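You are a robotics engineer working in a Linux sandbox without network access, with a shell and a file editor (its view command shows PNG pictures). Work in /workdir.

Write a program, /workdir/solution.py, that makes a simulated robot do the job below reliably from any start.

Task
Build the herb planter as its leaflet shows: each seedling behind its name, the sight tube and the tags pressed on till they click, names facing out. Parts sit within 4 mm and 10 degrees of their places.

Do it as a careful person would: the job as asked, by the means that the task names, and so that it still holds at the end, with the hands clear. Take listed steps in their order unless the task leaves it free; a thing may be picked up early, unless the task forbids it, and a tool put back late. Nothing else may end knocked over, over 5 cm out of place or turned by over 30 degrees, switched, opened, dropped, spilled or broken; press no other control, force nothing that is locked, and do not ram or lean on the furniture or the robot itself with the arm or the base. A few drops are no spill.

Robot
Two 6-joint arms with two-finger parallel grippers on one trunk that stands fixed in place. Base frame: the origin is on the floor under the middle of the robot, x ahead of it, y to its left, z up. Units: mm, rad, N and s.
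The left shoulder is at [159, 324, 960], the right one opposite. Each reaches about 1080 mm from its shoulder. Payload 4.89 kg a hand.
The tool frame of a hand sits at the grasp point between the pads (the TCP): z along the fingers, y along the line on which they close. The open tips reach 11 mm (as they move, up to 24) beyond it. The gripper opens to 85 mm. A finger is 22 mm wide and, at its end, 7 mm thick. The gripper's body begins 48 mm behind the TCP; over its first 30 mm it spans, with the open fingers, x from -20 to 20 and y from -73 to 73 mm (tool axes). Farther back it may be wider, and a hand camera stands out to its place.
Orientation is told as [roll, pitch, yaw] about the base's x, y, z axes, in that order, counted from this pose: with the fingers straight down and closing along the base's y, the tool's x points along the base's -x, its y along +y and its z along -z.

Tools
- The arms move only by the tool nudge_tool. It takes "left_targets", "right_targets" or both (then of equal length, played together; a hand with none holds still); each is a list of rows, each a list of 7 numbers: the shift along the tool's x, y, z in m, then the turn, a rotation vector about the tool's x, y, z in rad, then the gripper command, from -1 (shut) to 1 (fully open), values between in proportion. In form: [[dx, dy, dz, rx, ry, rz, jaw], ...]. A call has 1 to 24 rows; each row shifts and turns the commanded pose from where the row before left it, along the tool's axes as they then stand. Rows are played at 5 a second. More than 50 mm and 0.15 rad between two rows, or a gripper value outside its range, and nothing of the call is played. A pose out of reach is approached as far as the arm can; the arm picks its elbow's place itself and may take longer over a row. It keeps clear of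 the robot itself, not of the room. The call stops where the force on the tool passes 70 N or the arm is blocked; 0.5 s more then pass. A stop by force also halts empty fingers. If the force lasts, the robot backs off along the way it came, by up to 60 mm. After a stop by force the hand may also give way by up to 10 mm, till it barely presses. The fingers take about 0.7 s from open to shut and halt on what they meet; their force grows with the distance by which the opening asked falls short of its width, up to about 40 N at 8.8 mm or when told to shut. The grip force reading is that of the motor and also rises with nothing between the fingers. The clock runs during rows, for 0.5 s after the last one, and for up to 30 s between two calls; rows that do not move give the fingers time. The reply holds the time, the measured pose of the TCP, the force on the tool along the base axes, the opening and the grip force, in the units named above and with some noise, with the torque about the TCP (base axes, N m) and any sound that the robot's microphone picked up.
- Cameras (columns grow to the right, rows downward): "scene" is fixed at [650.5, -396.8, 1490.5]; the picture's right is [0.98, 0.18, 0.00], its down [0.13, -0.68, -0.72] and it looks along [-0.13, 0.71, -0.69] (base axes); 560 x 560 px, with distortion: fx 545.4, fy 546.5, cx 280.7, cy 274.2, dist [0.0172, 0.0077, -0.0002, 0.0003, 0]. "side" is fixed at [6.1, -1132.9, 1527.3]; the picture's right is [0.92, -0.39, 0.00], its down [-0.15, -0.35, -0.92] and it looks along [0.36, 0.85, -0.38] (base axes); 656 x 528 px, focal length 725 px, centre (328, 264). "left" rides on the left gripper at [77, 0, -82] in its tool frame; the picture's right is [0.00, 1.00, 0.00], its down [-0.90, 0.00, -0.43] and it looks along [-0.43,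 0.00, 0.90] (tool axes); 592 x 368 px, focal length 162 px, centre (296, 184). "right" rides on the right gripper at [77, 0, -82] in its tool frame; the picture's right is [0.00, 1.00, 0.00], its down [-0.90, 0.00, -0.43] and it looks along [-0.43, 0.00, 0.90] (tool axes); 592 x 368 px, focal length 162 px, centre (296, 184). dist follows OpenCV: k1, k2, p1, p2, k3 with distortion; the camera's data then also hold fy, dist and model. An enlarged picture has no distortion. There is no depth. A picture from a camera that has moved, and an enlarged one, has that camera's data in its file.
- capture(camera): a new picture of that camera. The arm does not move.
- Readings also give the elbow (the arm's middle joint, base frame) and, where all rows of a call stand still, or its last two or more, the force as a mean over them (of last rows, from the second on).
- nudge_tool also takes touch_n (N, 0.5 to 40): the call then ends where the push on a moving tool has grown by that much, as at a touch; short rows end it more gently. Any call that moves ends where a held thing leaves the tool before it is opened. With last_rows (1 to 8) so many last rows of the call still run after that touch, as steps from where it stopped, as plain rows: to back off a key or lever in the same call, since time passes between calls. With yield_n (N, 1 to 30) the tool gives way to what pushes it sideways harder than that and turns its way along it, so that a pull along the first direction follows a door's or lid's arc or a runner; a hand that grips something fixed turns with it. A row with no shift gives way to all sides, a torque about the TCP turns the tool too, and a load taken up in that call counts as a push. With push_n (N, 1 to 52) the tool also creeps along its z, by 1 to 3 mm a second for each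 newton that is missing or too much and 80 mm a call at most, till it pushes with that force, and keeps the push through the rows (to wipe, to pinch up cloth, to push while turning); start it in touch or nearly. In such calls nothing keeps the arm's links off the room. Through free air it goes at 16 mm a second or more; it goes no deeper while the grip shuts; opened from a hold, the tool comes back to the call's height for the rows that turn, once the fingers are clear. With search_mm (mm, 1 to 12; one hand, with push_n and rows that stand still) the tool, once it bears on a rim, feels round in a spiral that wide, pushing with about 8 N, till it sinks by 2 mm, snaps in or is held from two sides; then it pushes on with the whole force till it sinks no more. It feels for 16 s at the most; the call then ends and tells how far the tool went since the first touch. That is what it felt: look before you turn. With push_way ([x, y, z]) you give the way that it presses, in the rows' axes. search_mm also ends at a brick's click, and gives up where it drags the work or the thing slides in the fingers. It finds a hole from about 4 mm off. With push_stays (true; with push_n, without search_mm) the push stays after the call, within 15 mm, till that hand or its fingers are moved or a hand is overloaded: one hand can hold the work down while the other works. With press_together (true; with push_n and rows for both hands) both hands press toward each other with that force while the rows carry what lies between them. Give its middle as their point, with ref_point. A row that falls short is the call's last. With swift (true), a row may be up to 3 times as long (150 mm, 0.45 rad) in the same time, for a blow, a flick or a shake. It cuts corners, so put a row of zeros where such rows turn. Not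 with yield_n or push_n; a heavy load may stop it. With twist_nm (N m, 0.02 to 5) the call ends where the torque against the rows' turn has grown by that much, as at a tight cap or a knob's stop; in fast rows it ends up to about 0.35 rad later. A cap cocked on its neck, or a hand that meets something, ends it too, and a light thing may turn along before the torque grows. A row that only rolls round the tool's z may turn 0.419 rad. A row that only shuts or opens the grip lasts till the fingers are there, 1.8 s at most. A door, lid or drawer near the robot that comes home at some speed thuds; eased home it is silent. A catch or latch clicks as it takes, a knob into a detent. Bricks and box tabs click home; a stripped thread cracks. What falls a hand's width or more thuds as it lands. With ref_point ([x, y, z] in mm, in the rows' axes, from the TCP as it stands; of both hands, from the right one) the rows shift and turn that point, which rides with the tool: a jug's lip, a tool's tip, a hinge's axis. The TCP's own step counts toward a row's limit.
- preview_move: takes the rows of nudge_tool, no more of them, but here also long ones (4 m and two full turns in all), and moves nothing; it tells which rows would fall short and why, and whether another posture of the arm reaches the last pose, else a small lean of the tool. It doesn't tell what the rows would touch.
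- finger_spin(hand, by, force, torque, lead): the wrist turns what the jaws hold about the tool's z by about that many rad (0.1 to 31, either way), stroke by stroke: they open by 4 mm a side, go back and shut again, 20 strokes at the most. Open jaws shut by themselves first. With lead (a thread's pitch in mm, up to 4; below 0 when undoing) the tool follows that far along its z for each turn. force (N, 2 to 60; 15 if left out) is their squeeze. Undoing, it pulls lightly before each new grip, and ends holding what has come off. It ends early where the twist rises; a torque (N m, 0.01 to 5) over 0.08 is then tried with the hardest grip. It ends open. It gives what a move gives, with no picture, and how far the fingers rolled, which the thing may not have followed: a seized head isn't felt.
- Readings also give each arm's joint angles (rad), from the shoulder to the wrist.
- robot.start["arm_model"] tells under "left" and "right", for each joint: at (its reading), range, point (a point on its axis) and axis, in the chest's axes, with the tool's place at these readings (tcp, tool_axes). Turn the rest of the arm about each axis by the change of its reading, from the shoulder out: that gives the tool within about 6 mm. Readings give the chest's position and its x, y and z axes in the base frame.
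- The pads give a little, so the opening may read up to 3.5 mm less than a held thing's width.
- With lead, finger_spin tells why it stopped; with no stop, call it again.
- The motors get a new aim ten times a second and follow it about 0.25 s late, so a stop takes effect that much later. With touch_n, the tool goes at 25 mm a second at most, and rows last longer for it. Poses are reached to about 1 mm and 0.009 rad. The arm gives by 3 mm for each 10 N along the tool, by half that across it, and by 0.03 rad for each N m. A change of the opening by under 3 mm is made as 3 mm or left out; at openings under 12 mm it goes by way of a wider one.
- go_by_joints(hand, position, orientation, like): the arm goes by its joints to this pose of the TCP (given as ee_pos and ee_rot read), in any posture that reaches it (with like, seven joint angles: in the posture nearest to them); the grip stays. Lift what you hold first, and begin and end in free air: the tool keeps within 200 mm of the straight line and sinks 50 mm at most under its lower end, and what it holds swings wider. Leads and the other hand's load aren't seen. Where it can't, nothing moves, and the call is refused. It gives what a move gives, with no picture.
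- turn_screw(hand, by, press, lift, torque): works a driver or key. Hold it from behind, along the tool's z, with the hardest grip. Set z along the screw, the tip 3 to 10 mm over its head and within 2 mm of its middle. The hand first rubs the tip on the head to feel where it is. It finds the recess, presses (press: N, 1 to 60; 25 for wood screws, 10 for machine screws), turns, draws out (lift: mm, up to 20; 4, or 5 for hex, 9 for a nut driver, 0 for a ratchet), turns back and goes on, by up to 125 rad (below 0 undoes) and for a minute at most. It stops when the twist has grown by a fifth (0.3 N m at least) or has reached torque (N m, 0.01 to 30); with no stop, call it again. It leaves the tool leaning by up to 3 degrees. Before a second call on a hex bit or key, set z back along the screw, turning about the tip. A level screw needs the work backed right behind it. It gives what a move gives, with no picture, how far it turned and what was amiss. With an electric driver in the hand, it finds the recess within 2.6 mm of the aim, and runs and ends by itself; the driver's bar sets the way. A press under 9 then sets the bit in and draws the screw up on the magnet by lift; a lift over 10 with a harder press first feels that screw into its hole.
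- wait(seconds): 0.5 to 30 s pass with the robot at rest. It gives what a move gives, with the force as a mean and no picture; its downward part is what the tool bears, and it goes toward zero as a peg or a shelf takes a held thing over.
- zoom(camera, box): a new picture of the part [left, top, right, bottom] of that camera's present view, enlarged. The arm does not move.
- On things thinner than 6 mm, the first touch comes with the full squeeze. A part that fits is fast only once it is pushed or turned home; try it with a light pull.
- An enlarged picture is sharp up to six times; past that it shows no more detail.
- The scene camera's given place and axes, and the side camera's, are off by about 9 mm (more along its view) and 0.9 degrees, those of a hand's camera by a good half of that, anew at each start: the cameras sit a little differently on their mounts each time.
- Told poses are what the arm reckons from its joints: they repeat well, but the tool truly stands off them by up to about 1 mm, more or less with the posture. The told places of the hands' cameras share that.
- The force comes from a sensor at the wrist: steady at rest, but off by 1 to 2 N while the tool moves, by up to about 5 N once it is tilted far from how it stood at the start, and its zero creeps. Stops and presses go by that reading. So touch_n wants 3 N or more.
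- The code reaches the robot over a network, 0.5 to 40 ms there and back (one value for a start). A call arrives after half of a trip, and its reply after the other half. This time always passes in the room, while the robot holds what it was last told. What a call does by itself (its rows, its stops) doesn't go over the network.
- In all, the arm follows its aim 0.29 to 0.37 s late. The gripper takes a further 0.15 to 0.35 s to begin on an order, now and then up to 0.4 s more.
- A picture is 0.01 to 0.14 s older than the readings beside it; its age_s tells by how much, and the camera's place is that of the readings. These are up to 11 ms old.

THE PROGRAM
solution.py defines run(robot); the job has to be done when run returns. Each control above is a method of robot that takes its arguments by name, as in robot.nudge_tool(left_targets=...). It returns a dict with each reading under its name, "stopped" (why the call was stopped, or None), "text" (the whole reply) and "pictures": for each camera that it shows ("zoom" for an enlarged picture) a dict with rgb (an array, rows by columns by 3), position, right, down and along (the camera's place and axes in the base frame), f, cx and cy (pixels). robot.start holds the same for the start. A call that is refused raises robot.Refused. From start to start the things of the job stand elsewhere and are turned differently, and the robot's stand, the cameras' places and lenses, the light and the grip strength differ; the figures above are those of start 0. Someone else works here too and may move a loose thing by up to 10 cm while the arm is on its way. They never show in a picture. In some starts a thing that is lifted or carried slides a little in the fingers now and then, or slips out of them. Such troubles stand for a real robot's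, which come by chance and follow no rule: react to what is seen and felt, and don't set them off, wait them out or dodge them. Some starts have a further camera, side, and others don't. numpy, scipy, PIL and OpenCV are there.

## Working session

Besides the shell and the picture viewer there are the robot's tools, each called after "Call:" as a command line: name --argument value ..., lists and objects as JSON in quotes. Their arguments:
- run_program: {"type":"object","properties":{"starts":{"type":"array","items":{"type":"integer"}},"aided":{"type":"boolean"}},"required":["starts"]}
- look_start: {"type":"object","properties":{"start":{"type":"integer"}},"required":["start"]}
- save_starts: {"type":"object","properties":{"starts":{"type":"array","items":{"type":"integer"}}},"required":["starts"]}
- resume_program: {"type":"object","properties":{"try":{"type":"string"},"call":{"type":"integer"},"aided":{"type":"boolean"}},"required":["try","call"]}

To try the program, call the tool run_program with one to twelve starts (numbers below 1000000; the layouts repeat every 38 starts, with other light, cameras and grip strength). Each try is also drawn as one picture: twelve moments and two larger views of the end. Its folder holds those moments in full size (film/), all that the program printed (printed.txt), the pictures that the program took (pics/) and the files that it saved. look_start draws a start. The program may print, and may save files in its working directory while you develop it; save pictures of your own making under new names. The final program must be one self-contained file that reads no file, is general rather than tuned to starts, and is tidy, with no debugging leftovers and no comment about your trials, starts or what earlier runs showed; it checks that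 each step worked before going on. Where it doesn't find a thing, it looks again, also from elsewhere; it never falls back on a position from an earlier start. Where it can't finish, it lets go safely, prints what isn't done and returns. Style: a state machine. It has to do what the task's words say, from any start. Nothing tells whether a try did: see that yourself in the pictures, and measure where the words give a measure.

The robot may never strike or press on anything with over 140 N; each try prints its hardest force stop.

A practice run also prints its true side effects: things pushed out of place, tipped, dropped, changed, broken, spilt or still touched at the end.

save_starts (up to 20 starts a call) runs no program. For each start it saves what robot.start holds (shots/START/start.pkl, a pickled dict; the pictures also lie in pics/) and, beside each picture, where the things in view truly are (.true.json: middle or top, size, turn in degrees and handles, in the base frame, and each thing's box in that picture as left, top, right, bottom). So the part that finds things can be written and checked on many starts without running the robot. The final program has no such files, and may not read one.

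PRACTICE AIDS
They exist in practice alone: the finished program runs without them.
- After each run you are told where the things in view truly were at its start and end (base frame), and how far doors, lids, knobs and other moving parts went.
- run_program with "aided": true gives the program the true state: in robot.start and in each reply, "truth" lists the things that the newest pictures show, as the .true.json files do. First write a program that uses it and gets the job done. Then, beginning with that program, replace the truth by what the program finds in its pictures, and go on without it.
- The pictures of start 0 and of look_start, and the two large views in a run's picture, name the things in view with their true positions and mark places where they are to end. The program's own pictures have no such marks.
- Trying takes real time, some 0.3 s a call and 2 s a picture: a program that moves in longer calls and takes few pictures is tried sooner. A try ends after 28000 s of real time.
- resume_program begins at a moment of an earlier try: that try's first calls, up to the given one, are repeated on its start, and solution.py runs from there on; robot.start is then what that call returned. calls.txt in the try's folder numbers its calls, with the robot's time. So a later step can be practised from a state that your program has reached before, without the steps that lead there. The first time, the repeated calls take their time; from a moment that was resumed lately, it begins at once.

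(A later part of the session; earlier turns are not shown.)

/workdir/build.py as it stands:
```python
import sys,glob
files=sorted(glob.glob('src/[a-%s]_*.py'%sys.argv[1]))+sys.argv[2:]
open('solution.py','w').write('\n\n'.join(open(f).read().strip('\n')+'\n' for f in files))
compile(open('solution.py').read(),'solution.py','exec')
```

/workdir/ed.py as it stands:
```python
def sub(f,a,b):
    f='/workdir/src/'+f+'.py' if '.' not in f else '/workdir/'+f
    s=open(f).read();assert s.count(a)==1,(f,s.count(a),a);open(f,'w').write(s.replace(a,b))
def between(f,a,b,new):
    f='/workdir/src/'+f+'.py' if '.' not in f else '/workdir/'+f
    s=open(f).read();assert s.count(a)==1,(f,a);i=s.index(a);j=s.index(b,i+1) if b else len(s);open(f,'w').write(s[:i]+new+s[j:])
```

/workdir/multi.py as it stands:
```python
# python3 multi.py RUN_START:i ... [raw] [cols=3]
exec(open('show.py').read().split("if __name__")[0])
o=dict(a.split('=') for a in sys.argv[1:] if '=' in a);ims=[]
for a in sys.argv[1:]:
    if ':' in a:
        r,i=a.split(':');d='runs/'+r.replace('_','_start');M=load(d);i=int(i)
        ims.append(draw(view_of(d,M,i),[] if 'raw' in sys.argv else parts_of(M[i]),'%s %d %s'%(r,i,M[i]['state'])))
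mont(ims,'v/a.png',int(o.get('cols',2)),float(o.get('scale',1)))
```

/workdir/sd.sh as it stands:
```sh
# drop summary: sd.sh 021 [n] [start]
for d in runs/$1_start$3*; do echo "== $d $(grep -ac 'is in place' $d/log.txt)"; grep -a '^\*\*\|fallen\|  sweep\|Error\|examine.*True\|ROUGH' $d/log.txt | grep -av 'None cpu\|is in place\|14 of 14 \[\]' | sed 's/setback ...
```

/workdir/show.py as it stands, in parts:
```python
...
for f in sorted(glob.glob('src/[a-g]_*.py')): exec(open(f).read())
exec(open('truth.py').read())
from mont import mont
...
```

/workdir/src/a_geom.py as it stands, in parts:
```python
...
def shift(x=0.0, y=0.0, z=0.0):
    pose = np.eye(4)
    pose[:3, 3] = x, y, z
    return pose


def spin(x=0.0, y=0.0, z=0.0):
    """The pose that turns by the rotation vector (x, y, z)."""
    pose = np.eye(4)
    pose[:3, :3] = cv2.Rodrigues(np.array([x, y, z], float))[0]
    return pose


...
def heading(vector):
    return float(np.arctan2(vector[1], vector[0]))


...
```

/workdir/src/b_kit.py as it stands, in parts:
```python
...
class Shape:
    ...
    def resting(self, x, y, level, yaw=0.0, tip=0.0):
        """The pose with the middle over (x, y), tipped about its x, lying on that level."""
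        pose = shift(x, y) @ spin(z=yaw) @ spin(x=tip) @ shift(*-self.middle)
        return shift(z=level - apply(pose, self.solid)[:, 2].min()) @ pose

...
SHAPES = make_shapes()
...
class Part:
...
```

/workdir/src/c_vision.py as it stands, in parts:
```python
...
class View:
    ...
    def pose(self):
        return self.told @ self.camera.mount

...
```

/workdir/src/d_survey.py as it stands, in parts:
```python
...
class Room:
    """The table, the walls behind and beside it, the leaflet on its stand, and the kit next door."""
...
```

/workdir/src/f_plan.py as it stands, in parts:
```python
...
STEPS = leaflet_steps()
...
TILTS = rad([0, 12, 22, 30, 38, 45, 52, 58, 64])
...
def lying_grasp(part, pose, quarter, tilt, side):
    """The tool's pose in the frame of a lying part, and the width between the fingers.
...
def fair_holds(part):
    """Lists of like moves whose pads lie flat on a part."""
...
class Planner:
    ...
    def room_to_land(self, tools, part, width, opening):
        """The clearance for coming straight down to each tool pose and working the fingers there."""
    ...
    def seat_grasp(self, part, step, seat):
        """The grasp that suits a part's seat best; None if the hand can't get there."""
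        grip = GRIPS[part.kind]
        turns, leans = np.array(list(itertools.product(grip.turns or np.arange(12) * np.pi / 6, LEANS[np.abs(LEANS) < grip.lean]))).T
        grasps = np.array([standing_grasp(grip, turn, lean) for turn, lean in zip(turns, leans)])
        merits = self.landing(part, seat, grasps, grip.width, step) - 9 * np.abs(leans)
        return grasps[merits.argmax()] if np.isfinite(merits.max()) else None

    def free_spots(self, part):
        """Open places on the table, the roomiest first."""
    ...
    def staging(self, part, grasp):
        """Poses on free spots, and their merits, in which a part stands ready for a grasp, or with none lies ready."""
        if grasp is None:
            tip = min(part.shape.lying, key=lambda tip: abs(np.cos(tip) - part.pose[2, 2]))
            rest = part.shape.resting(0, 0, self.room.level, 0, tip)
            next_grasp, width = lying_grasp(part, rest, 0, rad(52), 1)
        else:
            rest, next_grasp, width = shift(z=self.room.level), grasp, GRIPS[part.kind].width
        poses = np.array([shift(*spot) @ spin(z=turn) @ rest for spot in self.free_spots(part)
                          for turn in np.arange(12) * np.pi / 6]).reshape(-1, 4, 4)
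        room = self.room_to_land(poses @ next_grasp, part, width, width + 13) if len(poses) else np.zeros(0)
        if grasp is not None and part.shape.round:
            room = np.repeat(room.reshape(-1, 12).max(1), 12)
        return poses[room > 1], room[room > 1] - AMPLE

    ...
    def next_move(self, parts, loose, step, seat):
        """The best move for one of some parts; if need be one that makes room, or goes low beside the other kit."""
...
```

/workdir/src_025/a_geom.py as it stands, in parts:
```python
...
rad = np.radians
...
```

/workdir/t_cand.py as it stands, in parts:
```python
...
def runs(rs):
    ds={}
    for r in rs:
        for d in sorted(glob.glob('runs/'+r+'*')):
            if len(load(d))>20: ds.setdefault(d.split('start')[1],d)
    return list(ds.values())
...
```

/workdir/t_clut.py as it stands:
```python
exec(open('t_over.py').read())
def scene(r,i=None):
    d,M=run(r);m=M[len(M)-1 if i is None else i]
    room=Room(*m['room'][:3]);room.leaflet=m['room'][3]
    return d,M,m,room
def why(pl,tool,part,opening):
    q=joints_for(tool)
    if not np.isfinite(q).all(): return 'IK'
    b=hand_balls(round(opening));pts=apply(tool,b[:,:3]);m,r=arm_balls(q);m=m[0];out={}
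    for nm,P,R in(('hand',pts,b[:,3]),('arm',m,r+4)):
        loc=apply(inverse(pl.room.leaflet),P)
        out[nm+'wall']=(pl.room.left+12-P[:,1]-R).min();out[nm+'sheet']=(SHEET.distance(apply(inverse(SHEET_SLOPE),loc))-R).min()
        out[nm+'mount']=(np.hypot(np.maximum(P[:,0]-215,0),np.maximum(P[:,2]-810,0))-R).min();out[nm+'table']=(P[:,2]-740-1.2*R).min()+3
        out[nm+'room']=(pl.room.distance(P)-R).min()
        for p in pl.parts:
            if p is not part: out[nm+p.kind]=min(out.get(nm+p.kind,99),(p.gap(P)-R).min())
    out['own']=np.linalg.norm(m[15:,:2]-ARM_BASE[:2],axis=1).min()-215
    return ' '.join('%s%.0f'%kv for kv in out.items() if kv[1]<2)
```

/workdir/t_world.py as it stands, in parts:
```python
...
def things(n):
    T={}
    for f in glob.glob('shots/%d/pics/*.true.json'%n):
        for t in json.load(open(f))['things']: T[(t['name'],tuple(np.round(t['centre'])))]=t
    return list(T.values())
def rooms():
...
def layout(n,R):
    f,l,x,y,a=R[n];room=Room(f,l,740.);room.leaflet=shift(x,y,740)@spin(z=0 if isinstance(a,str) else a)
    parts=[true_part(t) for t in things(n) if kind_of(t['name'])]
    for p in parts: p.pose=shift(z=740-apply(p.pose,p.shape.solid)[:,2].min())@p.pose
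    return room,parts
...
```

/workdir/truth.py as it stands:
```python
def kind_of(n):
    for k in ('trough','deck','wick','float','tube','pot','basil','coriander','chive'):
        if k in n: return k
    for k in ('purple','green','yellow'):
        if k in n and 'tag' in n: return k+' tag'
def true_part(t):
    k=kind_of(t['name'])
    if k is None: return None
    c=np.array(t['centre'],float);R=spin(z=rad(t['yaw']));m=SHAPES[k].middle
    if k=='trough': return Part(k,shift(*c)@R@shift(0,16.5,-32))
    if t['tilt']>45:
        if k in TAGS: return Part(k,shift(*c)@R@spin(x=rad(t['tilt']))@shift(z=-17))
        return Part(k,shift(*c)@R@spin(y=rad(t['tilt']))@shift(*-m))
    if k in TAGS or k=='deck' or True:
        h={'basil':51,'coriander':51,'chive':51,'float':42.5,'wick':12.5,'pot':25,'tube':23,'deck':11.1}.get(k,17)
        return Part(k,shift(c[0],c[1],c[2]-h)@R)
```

```bash
cd /workdir && cat t_world.py | head -40; cat v/all_a.txt v/all_b.txt | cut -c1-130 | grep -v " ok "
```

```text
import json,os
exec(open('t_clut.py').read())
def things(n):
    T={}
    for f in glob.glob('shots/%d/pics/*.true.json'%n):
        for t in json.load(open(f))['things']: T[(t['name'],tuple(np.round(t['centre'])))]=t
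    return list(T.values())
def rooms():
    R=pickle.load(open('rooms.pkl','rb')) if os.path.exists('rooms.pkl') else {}
    if not R:
        exec(open('t_plan.py').read().split('if __name__')[0],globals())
        for n in range(38):
            S=pickle.load(open('shots/%d/start.pkl'%n,'rb'));V=[View(S['pictures'][c],Camera(),85) for c in('left','right')]
            r=find_table(V[0],740.);find_table(V[1],740.)
            if r:
                f,l=round((r.front-343)/50)*50+343,round((r.left-634)/50)*50+634;ok=find_leaflet(V,r)
                R[n]=(f,l,r.leaflet[0,3]+f-r.front,r.leaflet[1,3]+l-r.left,'est' if ok else 'guess')
        for d in glob.glob('runs/007_start*'):
            r,_=world(d);R[int(d.split('start')[1])]=(r.front,r.left,*r.leaflet[:2,3],'007')
    for d in sorted([f for f in glob.glob('runs/0*_start*/log.txt') if f>'runs/014']):
        for l in open(d):
            if l.startswith('  room'):
                w=l.replace('[',' ').replace(']',' ').split();n=int(d.split('start')[1].split('/')[0])%38
                R[n]=(float(w[1]),float(w[2]),float(w[4]),float(w[5]),rad(float(w[6])));break
    pickle.dump(R,open('rooms.pkl','wb'));return R
def layout(n,R):
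    f,l,x,y,a=R[n];room=Room(f,l,740.);room.leaflet=shift(x,y,740)@spin(z=0 if isinstance(a,str) else a)
    parts=[true_part(t) for t in things(n) if kind_of(t['name'])]
    for p in parts: p.pose=shift(z=740-apply(p.pose,p.shape.solid)[:,2].min())@p.pose
    return room,parts
if __name__=='__main__':
  R=rooms()
  for n in range(38):
    room,parts=layout(n,R);pl=Planner(room,parts);s=''
    for p in parts:
        a=p.middle[0]-room.leaflet[0,3]
        if a>-20 and p.kind!='trough': s+=' | %s behind %.0f side %.0f wall %.0f'%(p.kind,a,abs(p.middle[1]-room.leaflet[1,3])-210,room.left+16-p.middle[1])+('' if Planner(room,[q for q in parts if q.kind=='trough']).picks(p,0) else ' NONE')
    if s: print(n,R[n][4],s)
1  tl tl tl tl tl tl tl tl tl LOOP tube
11  pl pl pl pl pl pl pl pl pl LOOP purple tag
12  tl tl tl tl tl tl tl tl tl LOOP tube
23  wu tl tl tl tl tl tl tl tl tl LOOP tube
```

```bash
cd /workdir && pkill -f t_all.py; python3 - <<'E'
from ed import *
sub('truth.py',"R@spin(y=rad(t['tilt']))@shift(*-m))","R@spin(z=np.pi/2)@spin(x=rad(t['tilt']))@shift(*-m))")
E
python3 - <<'E'
import sys
exec(open("t_world.py").read().rsplit("if __name__",1)[0])
for t in things(11):
    if 'tag' in t['name']: print(t['name'],t['centre'],t['yaw'],t['tilt'])
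E
(python3 t_all.py 1 11 12 > v/all_a.txt & python3 t_all.py 23 8 9 > v/all_b.txt; wait); cat v/all_?.txt
```

```text
purple name tag [414.0, 271.0, 748.0] 102.0 109
green name tag [469.0, 141.0, 748.0] 15.0 109
yellow name tag [449.0, 347.0, 748.0] 129.0 109
1  tl tu pu pu yu ok 24s
11  pl pl pl pl pl pl pl pl pl LOOP purple tag
12  tl tu pu purple tag-1 yu ok 20s
23  wu tl tu gu ok 23s
8  SHOVE-44 pu yl yu SHOVE44 ok 23s
9  tu pot-7 ok 17s
```

```bash
cd /workdir && cat > t_11.py <<'E'
import sys,time
exec(open("t_world.py").read().rsplit("if __name__",1)[0])
R=rooms();room,parts=layout(11,R);room.leaflet_home=room.leaflet
tr=[p for p in parts if p.kind=='trough'][0];pl=Planner(room,parts);seated=[tr]
for st in STEPS[:12]:
    p=[p for p in parts if p.kind==st.kind and p not in seated][0];p.pose=tr.pose@st.seat;seated.append(p)
st=STEPS[12];loose=[p for p in parts if p not in seated];c=[p for p in loose if p.kind==st.kind]
print(room.front,room.left,room.leaflet[:2,3],tr.middle,pl.seat_grasp(c[0],st,tr.pose@st.seat))
for k in range(3):
    m=pl.next_move(c,loose,st,tr.pose@st.seat);print(m.rough,m.final,m.merit,m.goal.round(2),np.degrees(np.arccos(-(m.part.pose@m.grasp)[2,2])));m.part.pose=m.goal
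E
python3 t_11.py
```

```text
343.0 732.0 [754.1 412.7] [679.43721252 383.56193024 771.75      ] [[-5.88603030e-17 -1.00000000e+00  1.68779203e-17 -2.21771897e-16]
 [-9.61261696e-01  6.12323400e-17  2.75637356e-01 -3.62180993e+00]
 [-2.75637356e-01  0.00000000e+00 -9.61261696e-01  4.43528567e+01]
 [ 0.00000000e+00  0.00000000e+00  0.00000000e+00  1.00000000e+00]]
False False 7.875887735320223 [[-5.0000e-01  2.7000e-01  8.2000e-01  4.3908e+02]
 [ 8.7000e-01  1.5000e-01  4.8000e-01  4.6396e+02]
 [ 0.0000e+00  9.5000e-01 -3.1000e-01  7.5342e+02]
 [ 0.0000e+00  0.0000e+00  0.0000e+00  1.0000e+00]] 0.0
False False 7.9766858873572515 [[-5.0000e-01  2.7000e-01  8.2000e-01  4.3908e+02]
 [ 8.7000e-01  1.5000e-01  4.8000e-01  4.6396e+02]
 [ 0.0000e+00  9.5000e-01 -3.1000e-01  7.5342e+02]
 [ 0.0000e+00  0.0000e+00  0.0000e+00  1.0000e+00]] 8.537736462515939e-07
False False 7.9766858873572515 [[-5.0000e-01  2.7000e-01  8.2000e-01  4.3908e+02]
 [ 8.7000e-01  1.5000e-01  4.8000e-01  4.6396e+02]
 [ 0.0000e+00  9.5000e-01 -3.1000e-01  7.5342e+02]
 [ 0.0000e+00  0.0000e+00  0.0000e+00  1.0000e+00]] 8.537736462515939e-07
```

```bash
cd /workdir && cat >> t_11.py <<'E'
p=c[0];g=pl.seat_grasp(p,st,tr.pose@st.seat)
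print('spots',pl.free_spots(p))
goals,mer=pl.staging(p,g);print(len(goals),[(*G[:2,3].round(),round(np.degrees(heading(G[:3,0])))) for G in goals])
picks=pl.picks(p,fair_holds(p))
for m in picks:
    T=p.pose@m.grasp;print('pick tilt %.0f merit %.1f'%(np.degrees(np.arccos(min(1,-T[2,2]))),m.merit),'then %.0f'%np.degrees(np.arccos(-(goals[0]@m.grasp)[2,2])),'side',(goals[0]@m.grasp)[2,0].round(1),pl.room_to_land(goals@m.grasp,p,49,55).max().round(1))
E
python3 t_11.py | tail -n +18 | cut -c1-400
```

```text
44 [(np.float64(453.0), np.float64(472.0), 0), (np.float64(453.0), np.float64(472.0), 30), (np.float64(453.0), np.float64(472.0), 60), (np.float64(453.0), np.float64(472.0), 90), (np.float64(453.0), np.float64(472.0), 150), (np.float64(453.0), np.float64(472.0), 180), (np.float64(453.0), np.float64(472.0), -150), (np.float64(453.0), np.float64(472.0), -120), (np.float64(453.0), np.float64(472.0), 
pick tilt 0 merit 8.0 then 108 side -1.0 -5.0
pick tilt 0 merit 8.0 then 108 side -1.0 -5.0
pick tilt 12 merit 7.5 then 96 side -1.0 -53.0
pick tilt 12 merit 7.5 then 120 side -0.9 -5.0
pick tilt 22 merit 7.1 then 86 side -1.0 -99.0
pick tilt 22 merit 7.1 then 130 side -0.8 -5.0
pick tilt 30 merit 6.8 then 78 side -1.0 -5.0
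pick tilt 38 merit 6.5 then 70 side -0.9 -5.0
pick tilt 45 merit 6.2 then 63 side -0.9 -5.0
pick tilt 52 merit 5.9 then 56 side -0.8 -5.0
```

```bash
cd /workdir && cat > t_tilt.py <<'E'
import sys,time
exec(open("t_world.py").read().rsplit("if __name__",1)[0])
room=Room(343,732,740.);pl=Planner(room,[])
for kind in ('wick','float','tube','pot','basil','purple tag'):
  sh=SHAPES[kind]
  for tip in sh.lying:
    p=Part(kind,None);s=kind+' %.0f:'%np.degrees(tip)
    for tilt in TILTS[2:]:
        rest=sh.resting(0,0,740,0,tip);g,w=lying_grasp(p,rest,0,tilt,1)
        turns=[shift(500,400)@spin(z=t) for t in np.arange(12)*np.pi/6]
        a=pl.room_to_land(np.array([T@rest@g for T in turns]),p,w,w+13);b=pl.room_to_land(np.array([T@shift(z=740)@g for T in turns]),p,w,w+6)
        s+='  %.0f:%d/%d'%(np.degrees(tilt),(a>1).sum(),(b>.3).sum())
    print(s)
E
python3 t_tilt.py
```

```text
wick 90:  22:12/0  30:12/0  38:11/0  45:9/7  52:9/9  58:7/10  64:6/10
float 90:  22:12/0  30:12/0  38:12/0  45:11/7  52:9/9  58:9/10  64:7/10
float 98:  22:12/0  30:12/0  38:12/0  45:11/0  52:9/7  58:9/8  64:7/9
tube 92:  22:12/0  30:12/0  38:11/7  45:9/7  52:9/8  58:7/10  64:6/10
pot 83:  22:12/5  30:12/7  38:10/8  45:10/9  52:9/10  58:7/10  64:6/12
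basil 90:  22:12/0  30:12/0  38:10/7  45:9/8  52:9/9  58:7/10  64:6/10
purple tag 108:  22:12/0  30:12/0  38:11/0  45:9/0  52:9/0  58:7/7  64:6/8
```

```bash
cd /workdir && python3 - <<'E'
from ed import *
sub('f_plan','lying_grasp(part, rest, 0, rad(52), 1)','lying_grasp(part, rest, 0, rad(58), 1)')
E
(python3 t_all.py $(seq 0 18) > v/all_a.txt & python3 t_all.py $(seq 19 37) > v/all_b.txt; wait); cat v/all_?.txt | cut -c1-130
```

```text
0  wu pu pot-2 pu gu yu ok 22s
1  tl tu pu pu yu ok 23s
2  [chive for pot] SHOVE-44 yu SHOVE44 ok 25s
3  tu gl gu yu ok 23s
4  deck-1 tu pl pu yu ok 25s
5  wu tu yl yu ok 22s
6  tu ok 20s
7  float-6 pu yu ok 23s
8  SHOVE-44 pu yl yu SHOVE44 ok 24s
9  tu pot-7 ok 19s
10  tl tu pu gu yu ok 23s
11  pl pu gl gu yu ok 23s
12  tl tu pu purple tag-1 yu ok 22s
13  tl tu pl pu yu ok 24s
14  wu deck-1 tu SHOVE-44 yl yu SHOVE44 ok 26s
15  tl tu SHOVE-44 pu gu yl yu SHOVE44 ok 27s
16  wu wick-3 tu pu gu yu ok 22s
17  tu pu yu ok 21s
18  wu tl tu pu gu yu ok 20s
19  gl gu yu ok 21s
20  tu yu ok 22s
21  tu pu yu ok 24s
22  pu ok 21s
23  wu tl tu gu ok 23s
24  pu ok 20s
25  tl tu yl yu ok 24s
26  tl tu pl pu yu ok 21s
27  tl tu pl pu yu ok 26s
28  tu pot-6 pl pu yu ok 24s
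29  tl tu pl pu yu ok 23s
30  tu gu green tag-2 yl yu ok 24s
31  pot-2 pu gu yu ok 19s
32  [pot for wick] wu wick-12 tu tube-9 yu ok 27s
33  tu SHOVE-44 yu SHOVE44 ok 25s
34  wu SHOVE-44 pu purple tag-1 yl yu SHOVE44 ok 24s
35  tl tu SHOVE-44 pu pot-1 pu yu SHOVE44 ok 24s
36  wu tl tu gu yu ok 22s
37  tl tu ok 21s
```

```bash
cd /workdir && python3 build.py g truth.py dev.py
```

```text
(no output)
```

Call:
run_program --starts '[56,80,48,47,49,59,65,55]' --aided true

```text
start 56: the program ran to its end; ended at 1443 s after 1033 calls; force stops 0; side effects: none; picture: runs/027_start56/film.png
truly, at the start (base frame, mm): planter trough middle [765.0, 358.0, 772.0], turned -92.0 degrees; planter deck middle [635.0, 326.0, 751.0], turned -93.0 degrees; felt wick middle [583.0, 613.0, 753.0], turned 172.0 degrees; herb pot middle [804.0, 621.0, 765.0], turned -13.0 degrees; basil seedling middle [716.0, 56.0, 791.0], turned -93.0 degrees; felt wick middle [484.0, 633.0, 753.0], turned -92.0 degrees; herb pot middle [794.0, 546.0, 765.0], turned -94.0 degrees; coriander seedling middle [765.0, 145.0, 791.0], turned -94.0 degrees; felt wick middle [672.0, 657.0, 753.0], turned -16.0 degrees; herb pot middle [709.0, 595.0, 765.0], turned 176.0 degrees; chive seedling middle [640.0, 62.0, 791.0], turned -83.0 degrees; water float middle [553.0, 400.0, 783.0], turned 2.0 degrees; purple name tag middle [551.0, 215.0, 748.0], turned 12.0 degrees; green name tag middle [552.0, 120.0, 748.0], turned 82.0 degrees; yellow name tag middle [524.0, 287.0, 748.0], turned 114.0 degrees; sight tube middle [513.0, 456.0, 753.0], turned 98.0 degrees
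truly, at the end (base frame, mm): planter trough middle [765.0, 358.0, 772.0], turned -92.0 degrees; planter deck middle [781.0, 357.0, 809.0], turned -92.0 degrees; felt wick middle [782.0, 386.0, 760.0], turned 111.0 degrees; herb pot middle [780.0, 319.0, 798.0], turned -134.0 degrees; basil seedling middle [785.0, 450.0, 828.0], turned -50.0 degrees; felt wick middle [784.0, 452.0, 760.0], turned -84.0 degrees; herb pot middle [784.0, 451.0, 798.0], turned -141.0 degrees; coriander seedling middle [782.0, 384.0, 828.0], turned -5.0 degrees; felt wick middle [781.0, 320.0, 760.0], turned 66.0 degrees; herb pot middle [782.0, 385.0, 798.0], turned 130.0 degrees; chive seedling middle [779.0, 319.0, 828.0], turned -55.0 degrees; water float middle [778.0, 256.0, 790.0], turned -15.0 degrees; purple name tag middle [729.0, 453.0, 767.0], turned -92.0 degrees; green name tag middle [727.0, 387.0, 767.0], turned -91.0 degrees; yellow name tag middle [726.0, 321.0, 767.0], turned -91.0 degrees; sight tube middle [778.0, 255.0, 835.0], turned -1.0 degrees
done 15 real 1972 cpu 151

start 80: the program ran to its end; ended at 1455 s after 1083 calls; force stops 0; side effects: none; picture: runs/027_start80/film.png
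truly, at the start (base frame, mm): planter trough middle [619.0, 378.0, 772.0], turned -90.0 degrees; planter deck middle [519.0, 395.0, 751.0], turned -90.0 degrees; felt wick middle [452.0, 511.0, 753.0], turned -114.0 degrees; herb pot middle [747.0, 646.0, 765.0], turned 32.0 degrees; basil seedling middle [609.0, 146.0, 791.0], turned -82.0 degrees; felt wick middle [446.0, 454.0, 753.0], turned 79.0 degrees; herb pot middle [546.0, 648.0, 765.0], turned 31.0 degrees; coriander seedling middle [682.0, 183.0, 791.0], turned -81.0 degrees; felt wick middle [436.0, 260.0, 753.0], turned -17.0 degrees; herb pot middle [651.0, 626.0, 765.0], turned -120.0 degrees; chive seedling middle [696.0, 81.0, 791.0], turned -90.0 degrees; water float middle [394.0, 469.0, 783.0], turned 99.0 degrees; purple name tag middle [409.0, 187.0, 748.0], turned -18.0 degrees; green name tag middle [530.0, 195.0, 757.0], turned -61.0 degrees; yellow name tag middle [441.0, 375.0, 748.0], turned 2.0 degrees; sight tube middle [447.0, 598.0, 753.0], turned -63.0 degrees
truly, at the end (base frame, mm): planter trough middle [618.0, 378.0, 772.0], turned -90.0 degrees; planter deck middle [635.0, 378.0, 809.0], turned -90.0 degrees; felt wick middle [635.0, 340.0, 760.0], turned -124.0 degrees; herb pot middle [635.0, 340.0, 798.0], turned -58.0 degrees; basil seedling middle [635.0, 472.0, 828.0], turned -21.0 degrees; felt wick middle [634.0, 472.0, 760.0], turned 97.0 degrees; herb pot middle [635.0, 472.0, 798.0], turned 16.0 degrees; coriander seedling middle [635.0, 406.0, 828.0], turned -20.0 degrees; felt wick middle [634.0, 406.0, 760.0], turned -55.0 degrees; herb pot middle [635.0, 407.0, 798.0], turned -135.0 degrees; chive seedling middle [635.0, 340.0, 828.0], turned -74.0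 degrees; water float middle [635.0, 276.0, 790.0], turned 76.0 degrees; purple name tag middle [579.0, 472.0, 767.0], turned -90.0 degrees; green name tag middle [579.0, 406.0, 767.0], turned -90.0 degrees; yellow name tag middle [580.0, 340.0, 767.0], turned -90.0 degrees; sight tube middle [635.0, 276.0, 835.0], turned 42.0 degrees
done 15 real 2085 cpu 158

start 48: the program ran to its end; ended at 1663 s after 1186 calls; force stops 0; side effects: none; picture: runs/027_start48/film.png
truly, at the start (base frame, mm): planter trough middle [738.0, 289.0, 772.0], turned -92.0 degrees; planter deck middle [631.0, 297.0, 751.0], turned -90.0 degrees; felt wick middle [488.0, 475.0, 753.0], turned -168.0 degrees; herb pot middle [722.0, 578.0, 765.0], turned -91.0 degrees; basil seedling middle [584.0, 0.0, 791.0], turned -69.0 degrees; felt wick middle [656.0, 482.0, 753.0], turned -119.0 degrees; herb pot middle [776.0, 498.0, 765.0], turned -115.0 degrees; coriander seedling middle [757.0, 83.0, 791.0], turned 32.0 degrees; felt wick middle [488.0, 205.0, 753.0], turned 170.0 degrees; herb pot middle [615.0, 580.0, 765.0], turned 30.0 degrees; chive seedling middle [861.0, 22.0, 791.0], turned -77.0 degrees; water float middle [547.0, 424.0, 783.0], turned -77.0 degrees; purple name tag middle [555.0, 186.0, 748.0], turned 39.0 degrees; green name tag middle [682.0, 45.0, 748.0], turned -103.0 degrees; yellow name tag middle [522.0, 278.0, 748.0], turned -133.0 degrees; sight tube middle [602.0, 479.0, 753.0], turned 1.0 degrees
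truly, at the end (base frame, mm): planter trough middle [738.0, 289.0, 772.0], turned -92.0 degrees; planter deck middle [755.0, 288.0, 809.0], turned -92.0 degrees; felt wick middle [758.0, 382.0, 760.0], turned -174.0 degrees; herb pot middle [754.0, 250.0, 798.0], turned 178.0 degrees; basil seedling middle [760.0, 382.0, 828.0], turned -11.0 degrees; felt wick middle [753.0, 250.0, 760.0], turned -132.0 degrees; herb pot middle [759.0, 382.0, 798.0], turned 168.0 degrees; coriander seedling middle [757.0, 315.0, 828.0], turned 120.0 degrees; felt wick middle [756.0, 316.0, 760.0], turned 163.0 degrees; herb pot middle [756.0, 315.0, 798.0], turned -2.0 degrees; chive seedling middle [754.0, 250.0, 828.0], turned -169.0 degrees; water float middle [751.0, 186.0, 790.0], turned -95.0 degrees; purple name tag middle [703.0, 384.0, 767.0], turned -93.0 degrees; green name tag middle [701.0, 318.0, 767.0], turned -91.0 degrees; yellow name tag middle [699.0, 252.0, 767.0], turned -92.0 degrees; sight tube middle [751.0, 186.0, 835.0], turned -105.0 degrees
done 15 real 2255 cpu 179

start 47: the program ran to its end; ended at 1092 s after 819 calls; force stops 0; side effects: none; picture: runs/027_start47/film.png
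truly, at the start (base frame, mm): planter trough middle [641.0, 365.0, 772.0], turned -90.0 degrees; planter deck middle [518.0, 320.0, 751.0], turned -86.0 degrees; felt wick middle [426.0, 648.0, 753.0], turned 111.0 degrees; herb pot middle [656.0, 626.0, 765.0], turned -97.0 degrees; basil seedling middle [566.0, 125.0, 791.0], turned 161.0 degrees; felt wick middle [388.0, 44.0, 753.0], turned -90.0 degrees; herb pot middle [835.0, 597.0, 765.0], turned 110.0 degrees; coriander seedling middle [698.0, 128.0, 791.0], turned -56.0 degrees; felt wick middle [413.0, 415.0, 753.0], turned -19.0 degrees; herb pot middle [638.0, 548.0, 765.0], turned -76.0 degrees; chive seedling middle [610.0, 43.0, 791.0], turned -76.0 degrees; water float middle [495.0, 603.0, 783.0], turned -167.0 degrees; purple name tag middle [433.0, 136.0, 757.0], turned -66.0 degrees; green name tag middle [487.0, 85.0, 757.0], turned -70.0 degrees; yellow name tag middle [397.0, 242.0, 757.0], turned -123.0 degrees; sight tube middle [542.0, 573.0, 753.0], turned -97.0 degrees
truly, at the end (base frame, mm): planter trough middle [641.0, 365.0, 772.0], turned -90.0 degrees; planter deck middle [657.0, 364.0, 809.0], turned -89.0 degrees; felt wick middle [658.0, 327.0, 760.0], turned 68.0 degrees; herb pot middle [656.0, 392.0, 798.0], turned -122.0 degrees; basil seedling middle [656.0, 458.0, 828.0], turned -105.0 degrees; felt wick middle [657.0, 393.0, 760.0], turned -22.0 degrees; herb pot middle [658.0, 327.0, 798.0], turned 21.0 degrees; coriander seedling middle [656.0, 391.0, 828.0], turned 5.0 degrees; felt wick middle [657.0, 459.0, 760.0], turned 3.0 degrees; herb pot middle [657.0, 458.0, 798.0], turned -91.0 degrees; chive seedling middle [657.0, 327.0, 828.0], turned -45.0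 degrees; water float middle [659.0, 263.0, 790.0], turned 149.0 degrees; purple name tag middle [602.0, 458.0, 767.0], turned -90.0 degrees; green name tag middle [602.0, 392.0, 767.0], turned -89.0 degrees; yellow name tag middle [603.0, 326.0, 767.0], turned -90.0 degrees; sight tube middle [658.0, 262.0, 835.0], turned -50.0 degrees
done 15 real 1588 cpu 109

start 49: the program ran to its end; ended at 1925 s after 1337 calls; force stops 0; side effects: none; picture: runs/027_start49/film.png
truly, at the start (base frame, mm): planter trough middle [663.0, 385.0, 772.0], turned -95.0 degrees; planter deck middle [534.0, 401.0, 751.0], turned -86.0 degrees; felt wick middle [579.0, 690.0, 753.0], turned -51.0 degrees; herb pot middle [653.0, 670.0, 765.0], turned -78.0 degrees; basil seedling middle [559.0, 95.0, 791.0], turned -100.0 degrees; felt wick middle [429.0, 468.0, 753.0], turned -70.0 degrees; herb pot middle [667.0, 578.0, 765.0], turned -70.0 degrees; coriander seedling middle [700.0, 182.0, 791.0], turned -84.0 degrees; felt wick middle [512.0, 637.0, 753.0], turned 136.0 degrees; herb pot middle [578.0, 583.0, 765.0], turned 104.0 degrees; chive seedling middle [764.0, 123.0, 791.0], turned -93.0 degrees; water float middle [396.0, 410.0, 783.0], turned -96.0 degrees; purple name tag middle [414.0, 271.0, 748.0], turned 102.0 degrees; green name tag middle [469.0, 141.0, 748.0], turned 15.0 degrees; yellow name tag middle [449.0, 347.0, 748.0], turned 129.0 degrees; sight tube middle [418.0, 588.0, 763.0], turned -120.0 degrees
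truly, at the end (base frame, mm): planter trough middle [661.0, 386.0, 772.0], turned -96.0 degrees; planter deck middle [678.0, 384.0, 809.0], turned -96.0 degrees; felt wick middle [674.0, 346.0, 760.0], turned -128.0 degrees; herb pot middle [676.0, 347.0, 798.0], turned -151.0 degrees; basil seedling middle [689.0, 477.0, 828.0], turned -16.0 degrees; felt wick middle [687.0, 477.0, 760.0], turned -59.0 degrees; herb pot middle [682.0, 411.0, 798.0], turned -76.0 degrees; coriander seedling middle [681.0, 411.0, 828.0], turned -30.0 degrees; felt wick middle [680.0, 412.0, 760.0], turned 86.0 degrees; herb pot middle [688.0, 477.0, 798.0], turned 98.0 degrees; chive seedling middle [676.0, 347.0, 828.0], turned -75.0 degrees; water float middle [668.0, 283.0, 790.0], turned -116.0 degrees; purple name tag middle [632.0, 483.0, 767.0], turned -96.0 degrees; green name tag middle [467.0, 186.0, 748.0], turned 90.0 degrees; yellow name tag middle [449.0, 347.0, 748.0], turned 129.0 degrees; sight tube middle [668.0, 282.0, 835.0], turned -148.0 degrees
done 13 real 2652 cpu 173

start 59: the program ran to its end; ended at 1060 s after 768 calls; force stops 0; side effects: none; picture: runs/027_start59/film.png
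truly, at the start (base frame, mm): planter trough middle [581.0, 395.0, 772.0], turned -90.0 degrees; planter deck middle [448.0, 354.0, 751.0], turned -92.0 degrees; felt wick middle [443.0, 516.0, 753.0], turned -106.0 degrees; herb pot middle [574.0, 664.0, 765.0], turned -85.0 degrees; basil seedling middle [546.0, 84.0, 791.0], turned -82.0 degrees; felt wick middle [333.0, 695.0, 753.0], turned -20.0 degrees; herb pot middle [727.0, 669.0, 765.0], turned -89.0 degrees; coriander seedling middle [596.0, 169.0, 791.0], turned -90.0 degrees; felt wick middle [466.0, 187.0, 753.0], turned -121.0 degrees; herb pot middle [533.0, 584.0, 765.0], turned -54.0 degrees; chive seedling middle [697.0, 123.0, 791.0], turned -76.0 degrees; water float middle [660.0, 339.0, 783.0], turned 13.0 degrees; purple name tag middle [377.0, 238.0, 748.0], turned 76.0 degrees; green name tag middle [382.0, 161.0, 757.0], turned -113.0 degrees; yellow name tag middle [336.0, 366.0, 757.0], turned -114.0 degrees; sight tube middle [416.0, 579.0, 753.0], turned -32.0 degrees
truly, at the end (base frame, mm): planter trough middle [581.0, 395.0, 772.0], turned -90.0 degrees; planter deck middle [596.0, 394.0, 809.0], turned -90.0 degrees; felt wick middle [597.0, 423.0, 760.0], turned 179.0 degrees; herb pot middle [597.0, 422.0, 798.0], turned -100.0 degrees; basil seedling middle [597.0, 489.0, 828.0], turned 8.0 degrees; felt wick middle [597.0, 357.0, 760.0], turned -77.0 degrees; herb pot middle [596.0, 356.0, 798.0], turned 151.0 degrees; coriander seedling middle [597.0, 422.0, 828.0], turned -37.0 degrees; felt wick middle [597.0, 489.0, 760.0], turned -41.0 degrees; herb pot middle [597.0, 488.0, 798.0], turned -54.0 degrees; chive seedling middle [596.0, 355.0, 828.0], turned -46.0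 degrees; water float middle [596.0, 292.0, 790.0], turned 28.0 degrees; purple name tag middle [542.0, 489.0, 767.0], turned -90.0 degrees; green name tag middle [542.0, 423.0, 767.0], turned -90.0 degrees; yellow name tag middle [542.0, 357.0, 767.0], turned -90.0 degrees; sight tube middle [596.0, 292.0, 835.0], turned 41.0 degrees
done 15 real 1510 cpu 93

start 65: the program ran to its end; ended at 1374 s after 989 calls; force stops 0; side effects: none; picture: runs/027_start65/film.png
truly, at the start (base frame, mm): planter trough middle [611.0, 442.0, 772.0], turned -89.0 degrees; planter deck middle [471.0, 421.0, 751.0], turned -93.0 degrees; felt wick middle [395.0, 434.0, 753.0], turned 147.0 degrees; herb pot middle [383.0, 583.0, 765.0], turned 0.0 degrees; basil seedling middle [524.0, 187.0, 791.0], turned -116.0 degrees; felt wick middle [464.0, 628.0, 753.0], turned 26.0 degrees; herb pot middle [621.0, 622.0, 765.0], turned 175.0 degrees; coriander seedling middle [651.0, 242.0, 791.0], turned -105.0 degrees; felt wick middle [344.0, 507.0, 753.0], turned -165.0 degrees; herb pot middle [673.0, 749.0, 765.0], turned 133.0 degrees; chive seedling middle [635.0, 131.0, 791.0], turned -90.0 degrees; water float middle [357.0, 705.0, 783.0], turned -77.0 degrees; purple name tag middle [353.0, 267.0, 748.0], turned 47.0 degrees; green name tag middle [442.0, 191.0, 757.0], turned -98.0 degrees; yellow name tag middle [382.0, 344.0, 757.0], turned -101.0 degrees; sight tube middle [504.0, 704.0, 753.0], turned 35.0 degrees
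truly, at the end (base frame, mm): planter trough middle [610.0, 441.0, 772.0], turned -89.0 degrees; planter deck middle [626.0, 441.0, 809.0], turned -89.0 degrees; felt wick middle [625.0, 536.0, 760.0], turned -179.0 degrees; herb pot middle [624.0, 535.0, 798.0], turned -14.0 degrees; basil seedling middle [624.0, 535.0, 828.0], turned -25.0 degrees; felt wick middle [626.0, 470.0, 760.0], turned -21.0 degrees; herb pot middle [626.0, 469.0, 798.0], turned 147.0 degrees; coriander seedling middle [626.0, 469.0, 828.0], turned -43.0 degrees; felt wick middle [627.0, 404.0, 760.0], turned 159.0 degrees; herb pot middle [627.0, 403.0, 798.0], turned 45.0 degrees; chive seedling middle [626.0, 403.0, 828.0], turned -88.0 degrees; water float middle [628.0, 340.0, 790.0], turned -136.0 degrees; purple name tag middle [570.0, 535.0, 767.0], turned -89.0 degrees; green name tag middle [571.0, 469.0, 767.0], turned -89.0 degrees; yellow name tag middle [573.0, 403.0, 767.0], turned -89.0 degrees; sight tube middle [629.0, 339.0, 835.0], turned 155.0 degrees
done 15 real 1948 cpu 110

start 55: the program ran to its end; ended at 1028 s after 768 calls; force stops 0; side effects: none; picture: runs/027_start55/film.png
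truly, at the start (base frame, mm): planter trough middle [642.0, 357.0, 772.0], turned -82.0 degrees; planter deck middle [522.0, 304.0, 751.0], turned -92.0 degrees; felt wick middle [529.0, 483.0, 753.0], turned -162.0 degrees; herb pot middle [811.0, 580.0, 765.0], turned -147.0 degrees; basil seedling middle [506.0, 10.0, 791.0], turned 73.0 degrees; felt wick middle [404.0, 98.0, 753.0], turned 43.0 degrees; herb pot middle [581.0, 587.0, 765.0], turned -50.0 degrees; coriander seedling middle [664.0, 95.0, 791.0], turned -109.0 degrees; felt wick middle [513.0, 103.0, 753.0], turned -22.0 degrees; herb pot middle [405.0, 546.0, 765.0], turned 60.0 degrees; chive seedling middle [655.0, 6.0, 791.0], turned -80.0 degrees; water float middle [390.0, 331.0, 783.0], turned -89.0 degrees; purple name tag middle [441.0, 186.0, 748.0], turned 174.0 degrees; green name tag middle [450.0, 84.0, 757.0], turned -81.0 degrees; yellow name tag middle [431.0, 265.0, 748.0], turned 40.0 degrees; sight tube middle [442.0, 416.0, 753.0], turned -133.0 degrees
truly, at the end (base frame, mm): planter trough middle [642.0, 358.0, 772.0], turned -82.0 degrees; planter deck middle [657.0, 360.0, 809.0], turned -82.0 degrees; felt wick middle [654.0, 387.0, 760.0], turned 165.0 degrees; herb pot middle [663.0, 323.0, 798.0], turned 116.0 degrees; basil seedling middle [647.0, 453.0, 828.0], turned 141.0 degrees; felt wick middle [645.0, 453.0, 760.0], turned 105.0 degrees; herb pot middle [653.0, 389.0, 798.0], turned -71.0 degrees; coriander seedling middle [653.0, 390.0, 828.0], turned -11.0 degrees; felt wick middle [663.0, 322.0, 760.0], turned 13.0 degrees; herb pot middle [646.0, 453.0, 798.0], turned 22.0 degrees; chive seedling middle [664.0, 322.0, 828.0], turned -162.0 degrees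; water float middle [671.0, 258.0, 790.0], turned -97.0 degrees; purple name tag middle [591.0, 446.0, 767.0], turned -83.0 degrees; green name tag middle [600.0, 380.0, 767.0], turned -82.0 degrees; yellow name tag middle [608.0, 315.0, 767.0], turned -83.0 degrees; sight tube middle [671.0, 259.0, 835.0], turned -37.0 degrees
done 15 real 1492 cpu 84
```

```bash
cd /workdir && wc -l src/*.py && bash sd.sh 027 40 49
```

```text
    93 src/a_geom.py
   176 src/b_kit.py
   410 src/c_vision.py
   303 src/d_survey.py
   149 src/e_arm.py
   435 src/f_plan.py
   571 src/g_job.py
  2137 total
== runs/027_start49 13
410 s grasp: the tube isn't between the fingers
  sweep ['tube'] [('tube', 0.79, [442.0, 521.0, 764.0])]
1013 s carry: the green tag has turned too far in the fingers
  sweep [] []
1129 s carry: the green tag has turned too far in the fingers
  sweep [] []
1288 s carry: the green tag isn't seen in the fingers
  sweep [] []
1410 s carry: the green tag isn't seen in the fingers
  sweep [] []
1531 s carry: the green tag isn't seen in the fingers
  sweep [] []
1654 s carry: the green tag isn't seen in the fingers
  sweep [] []
1776 s carry: the green tag isn't seen in the fingers
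  sweep [] []
1898 s carry: the green tag isn't seen in the fingers
1917 s not done: green tag, yellow tag
```

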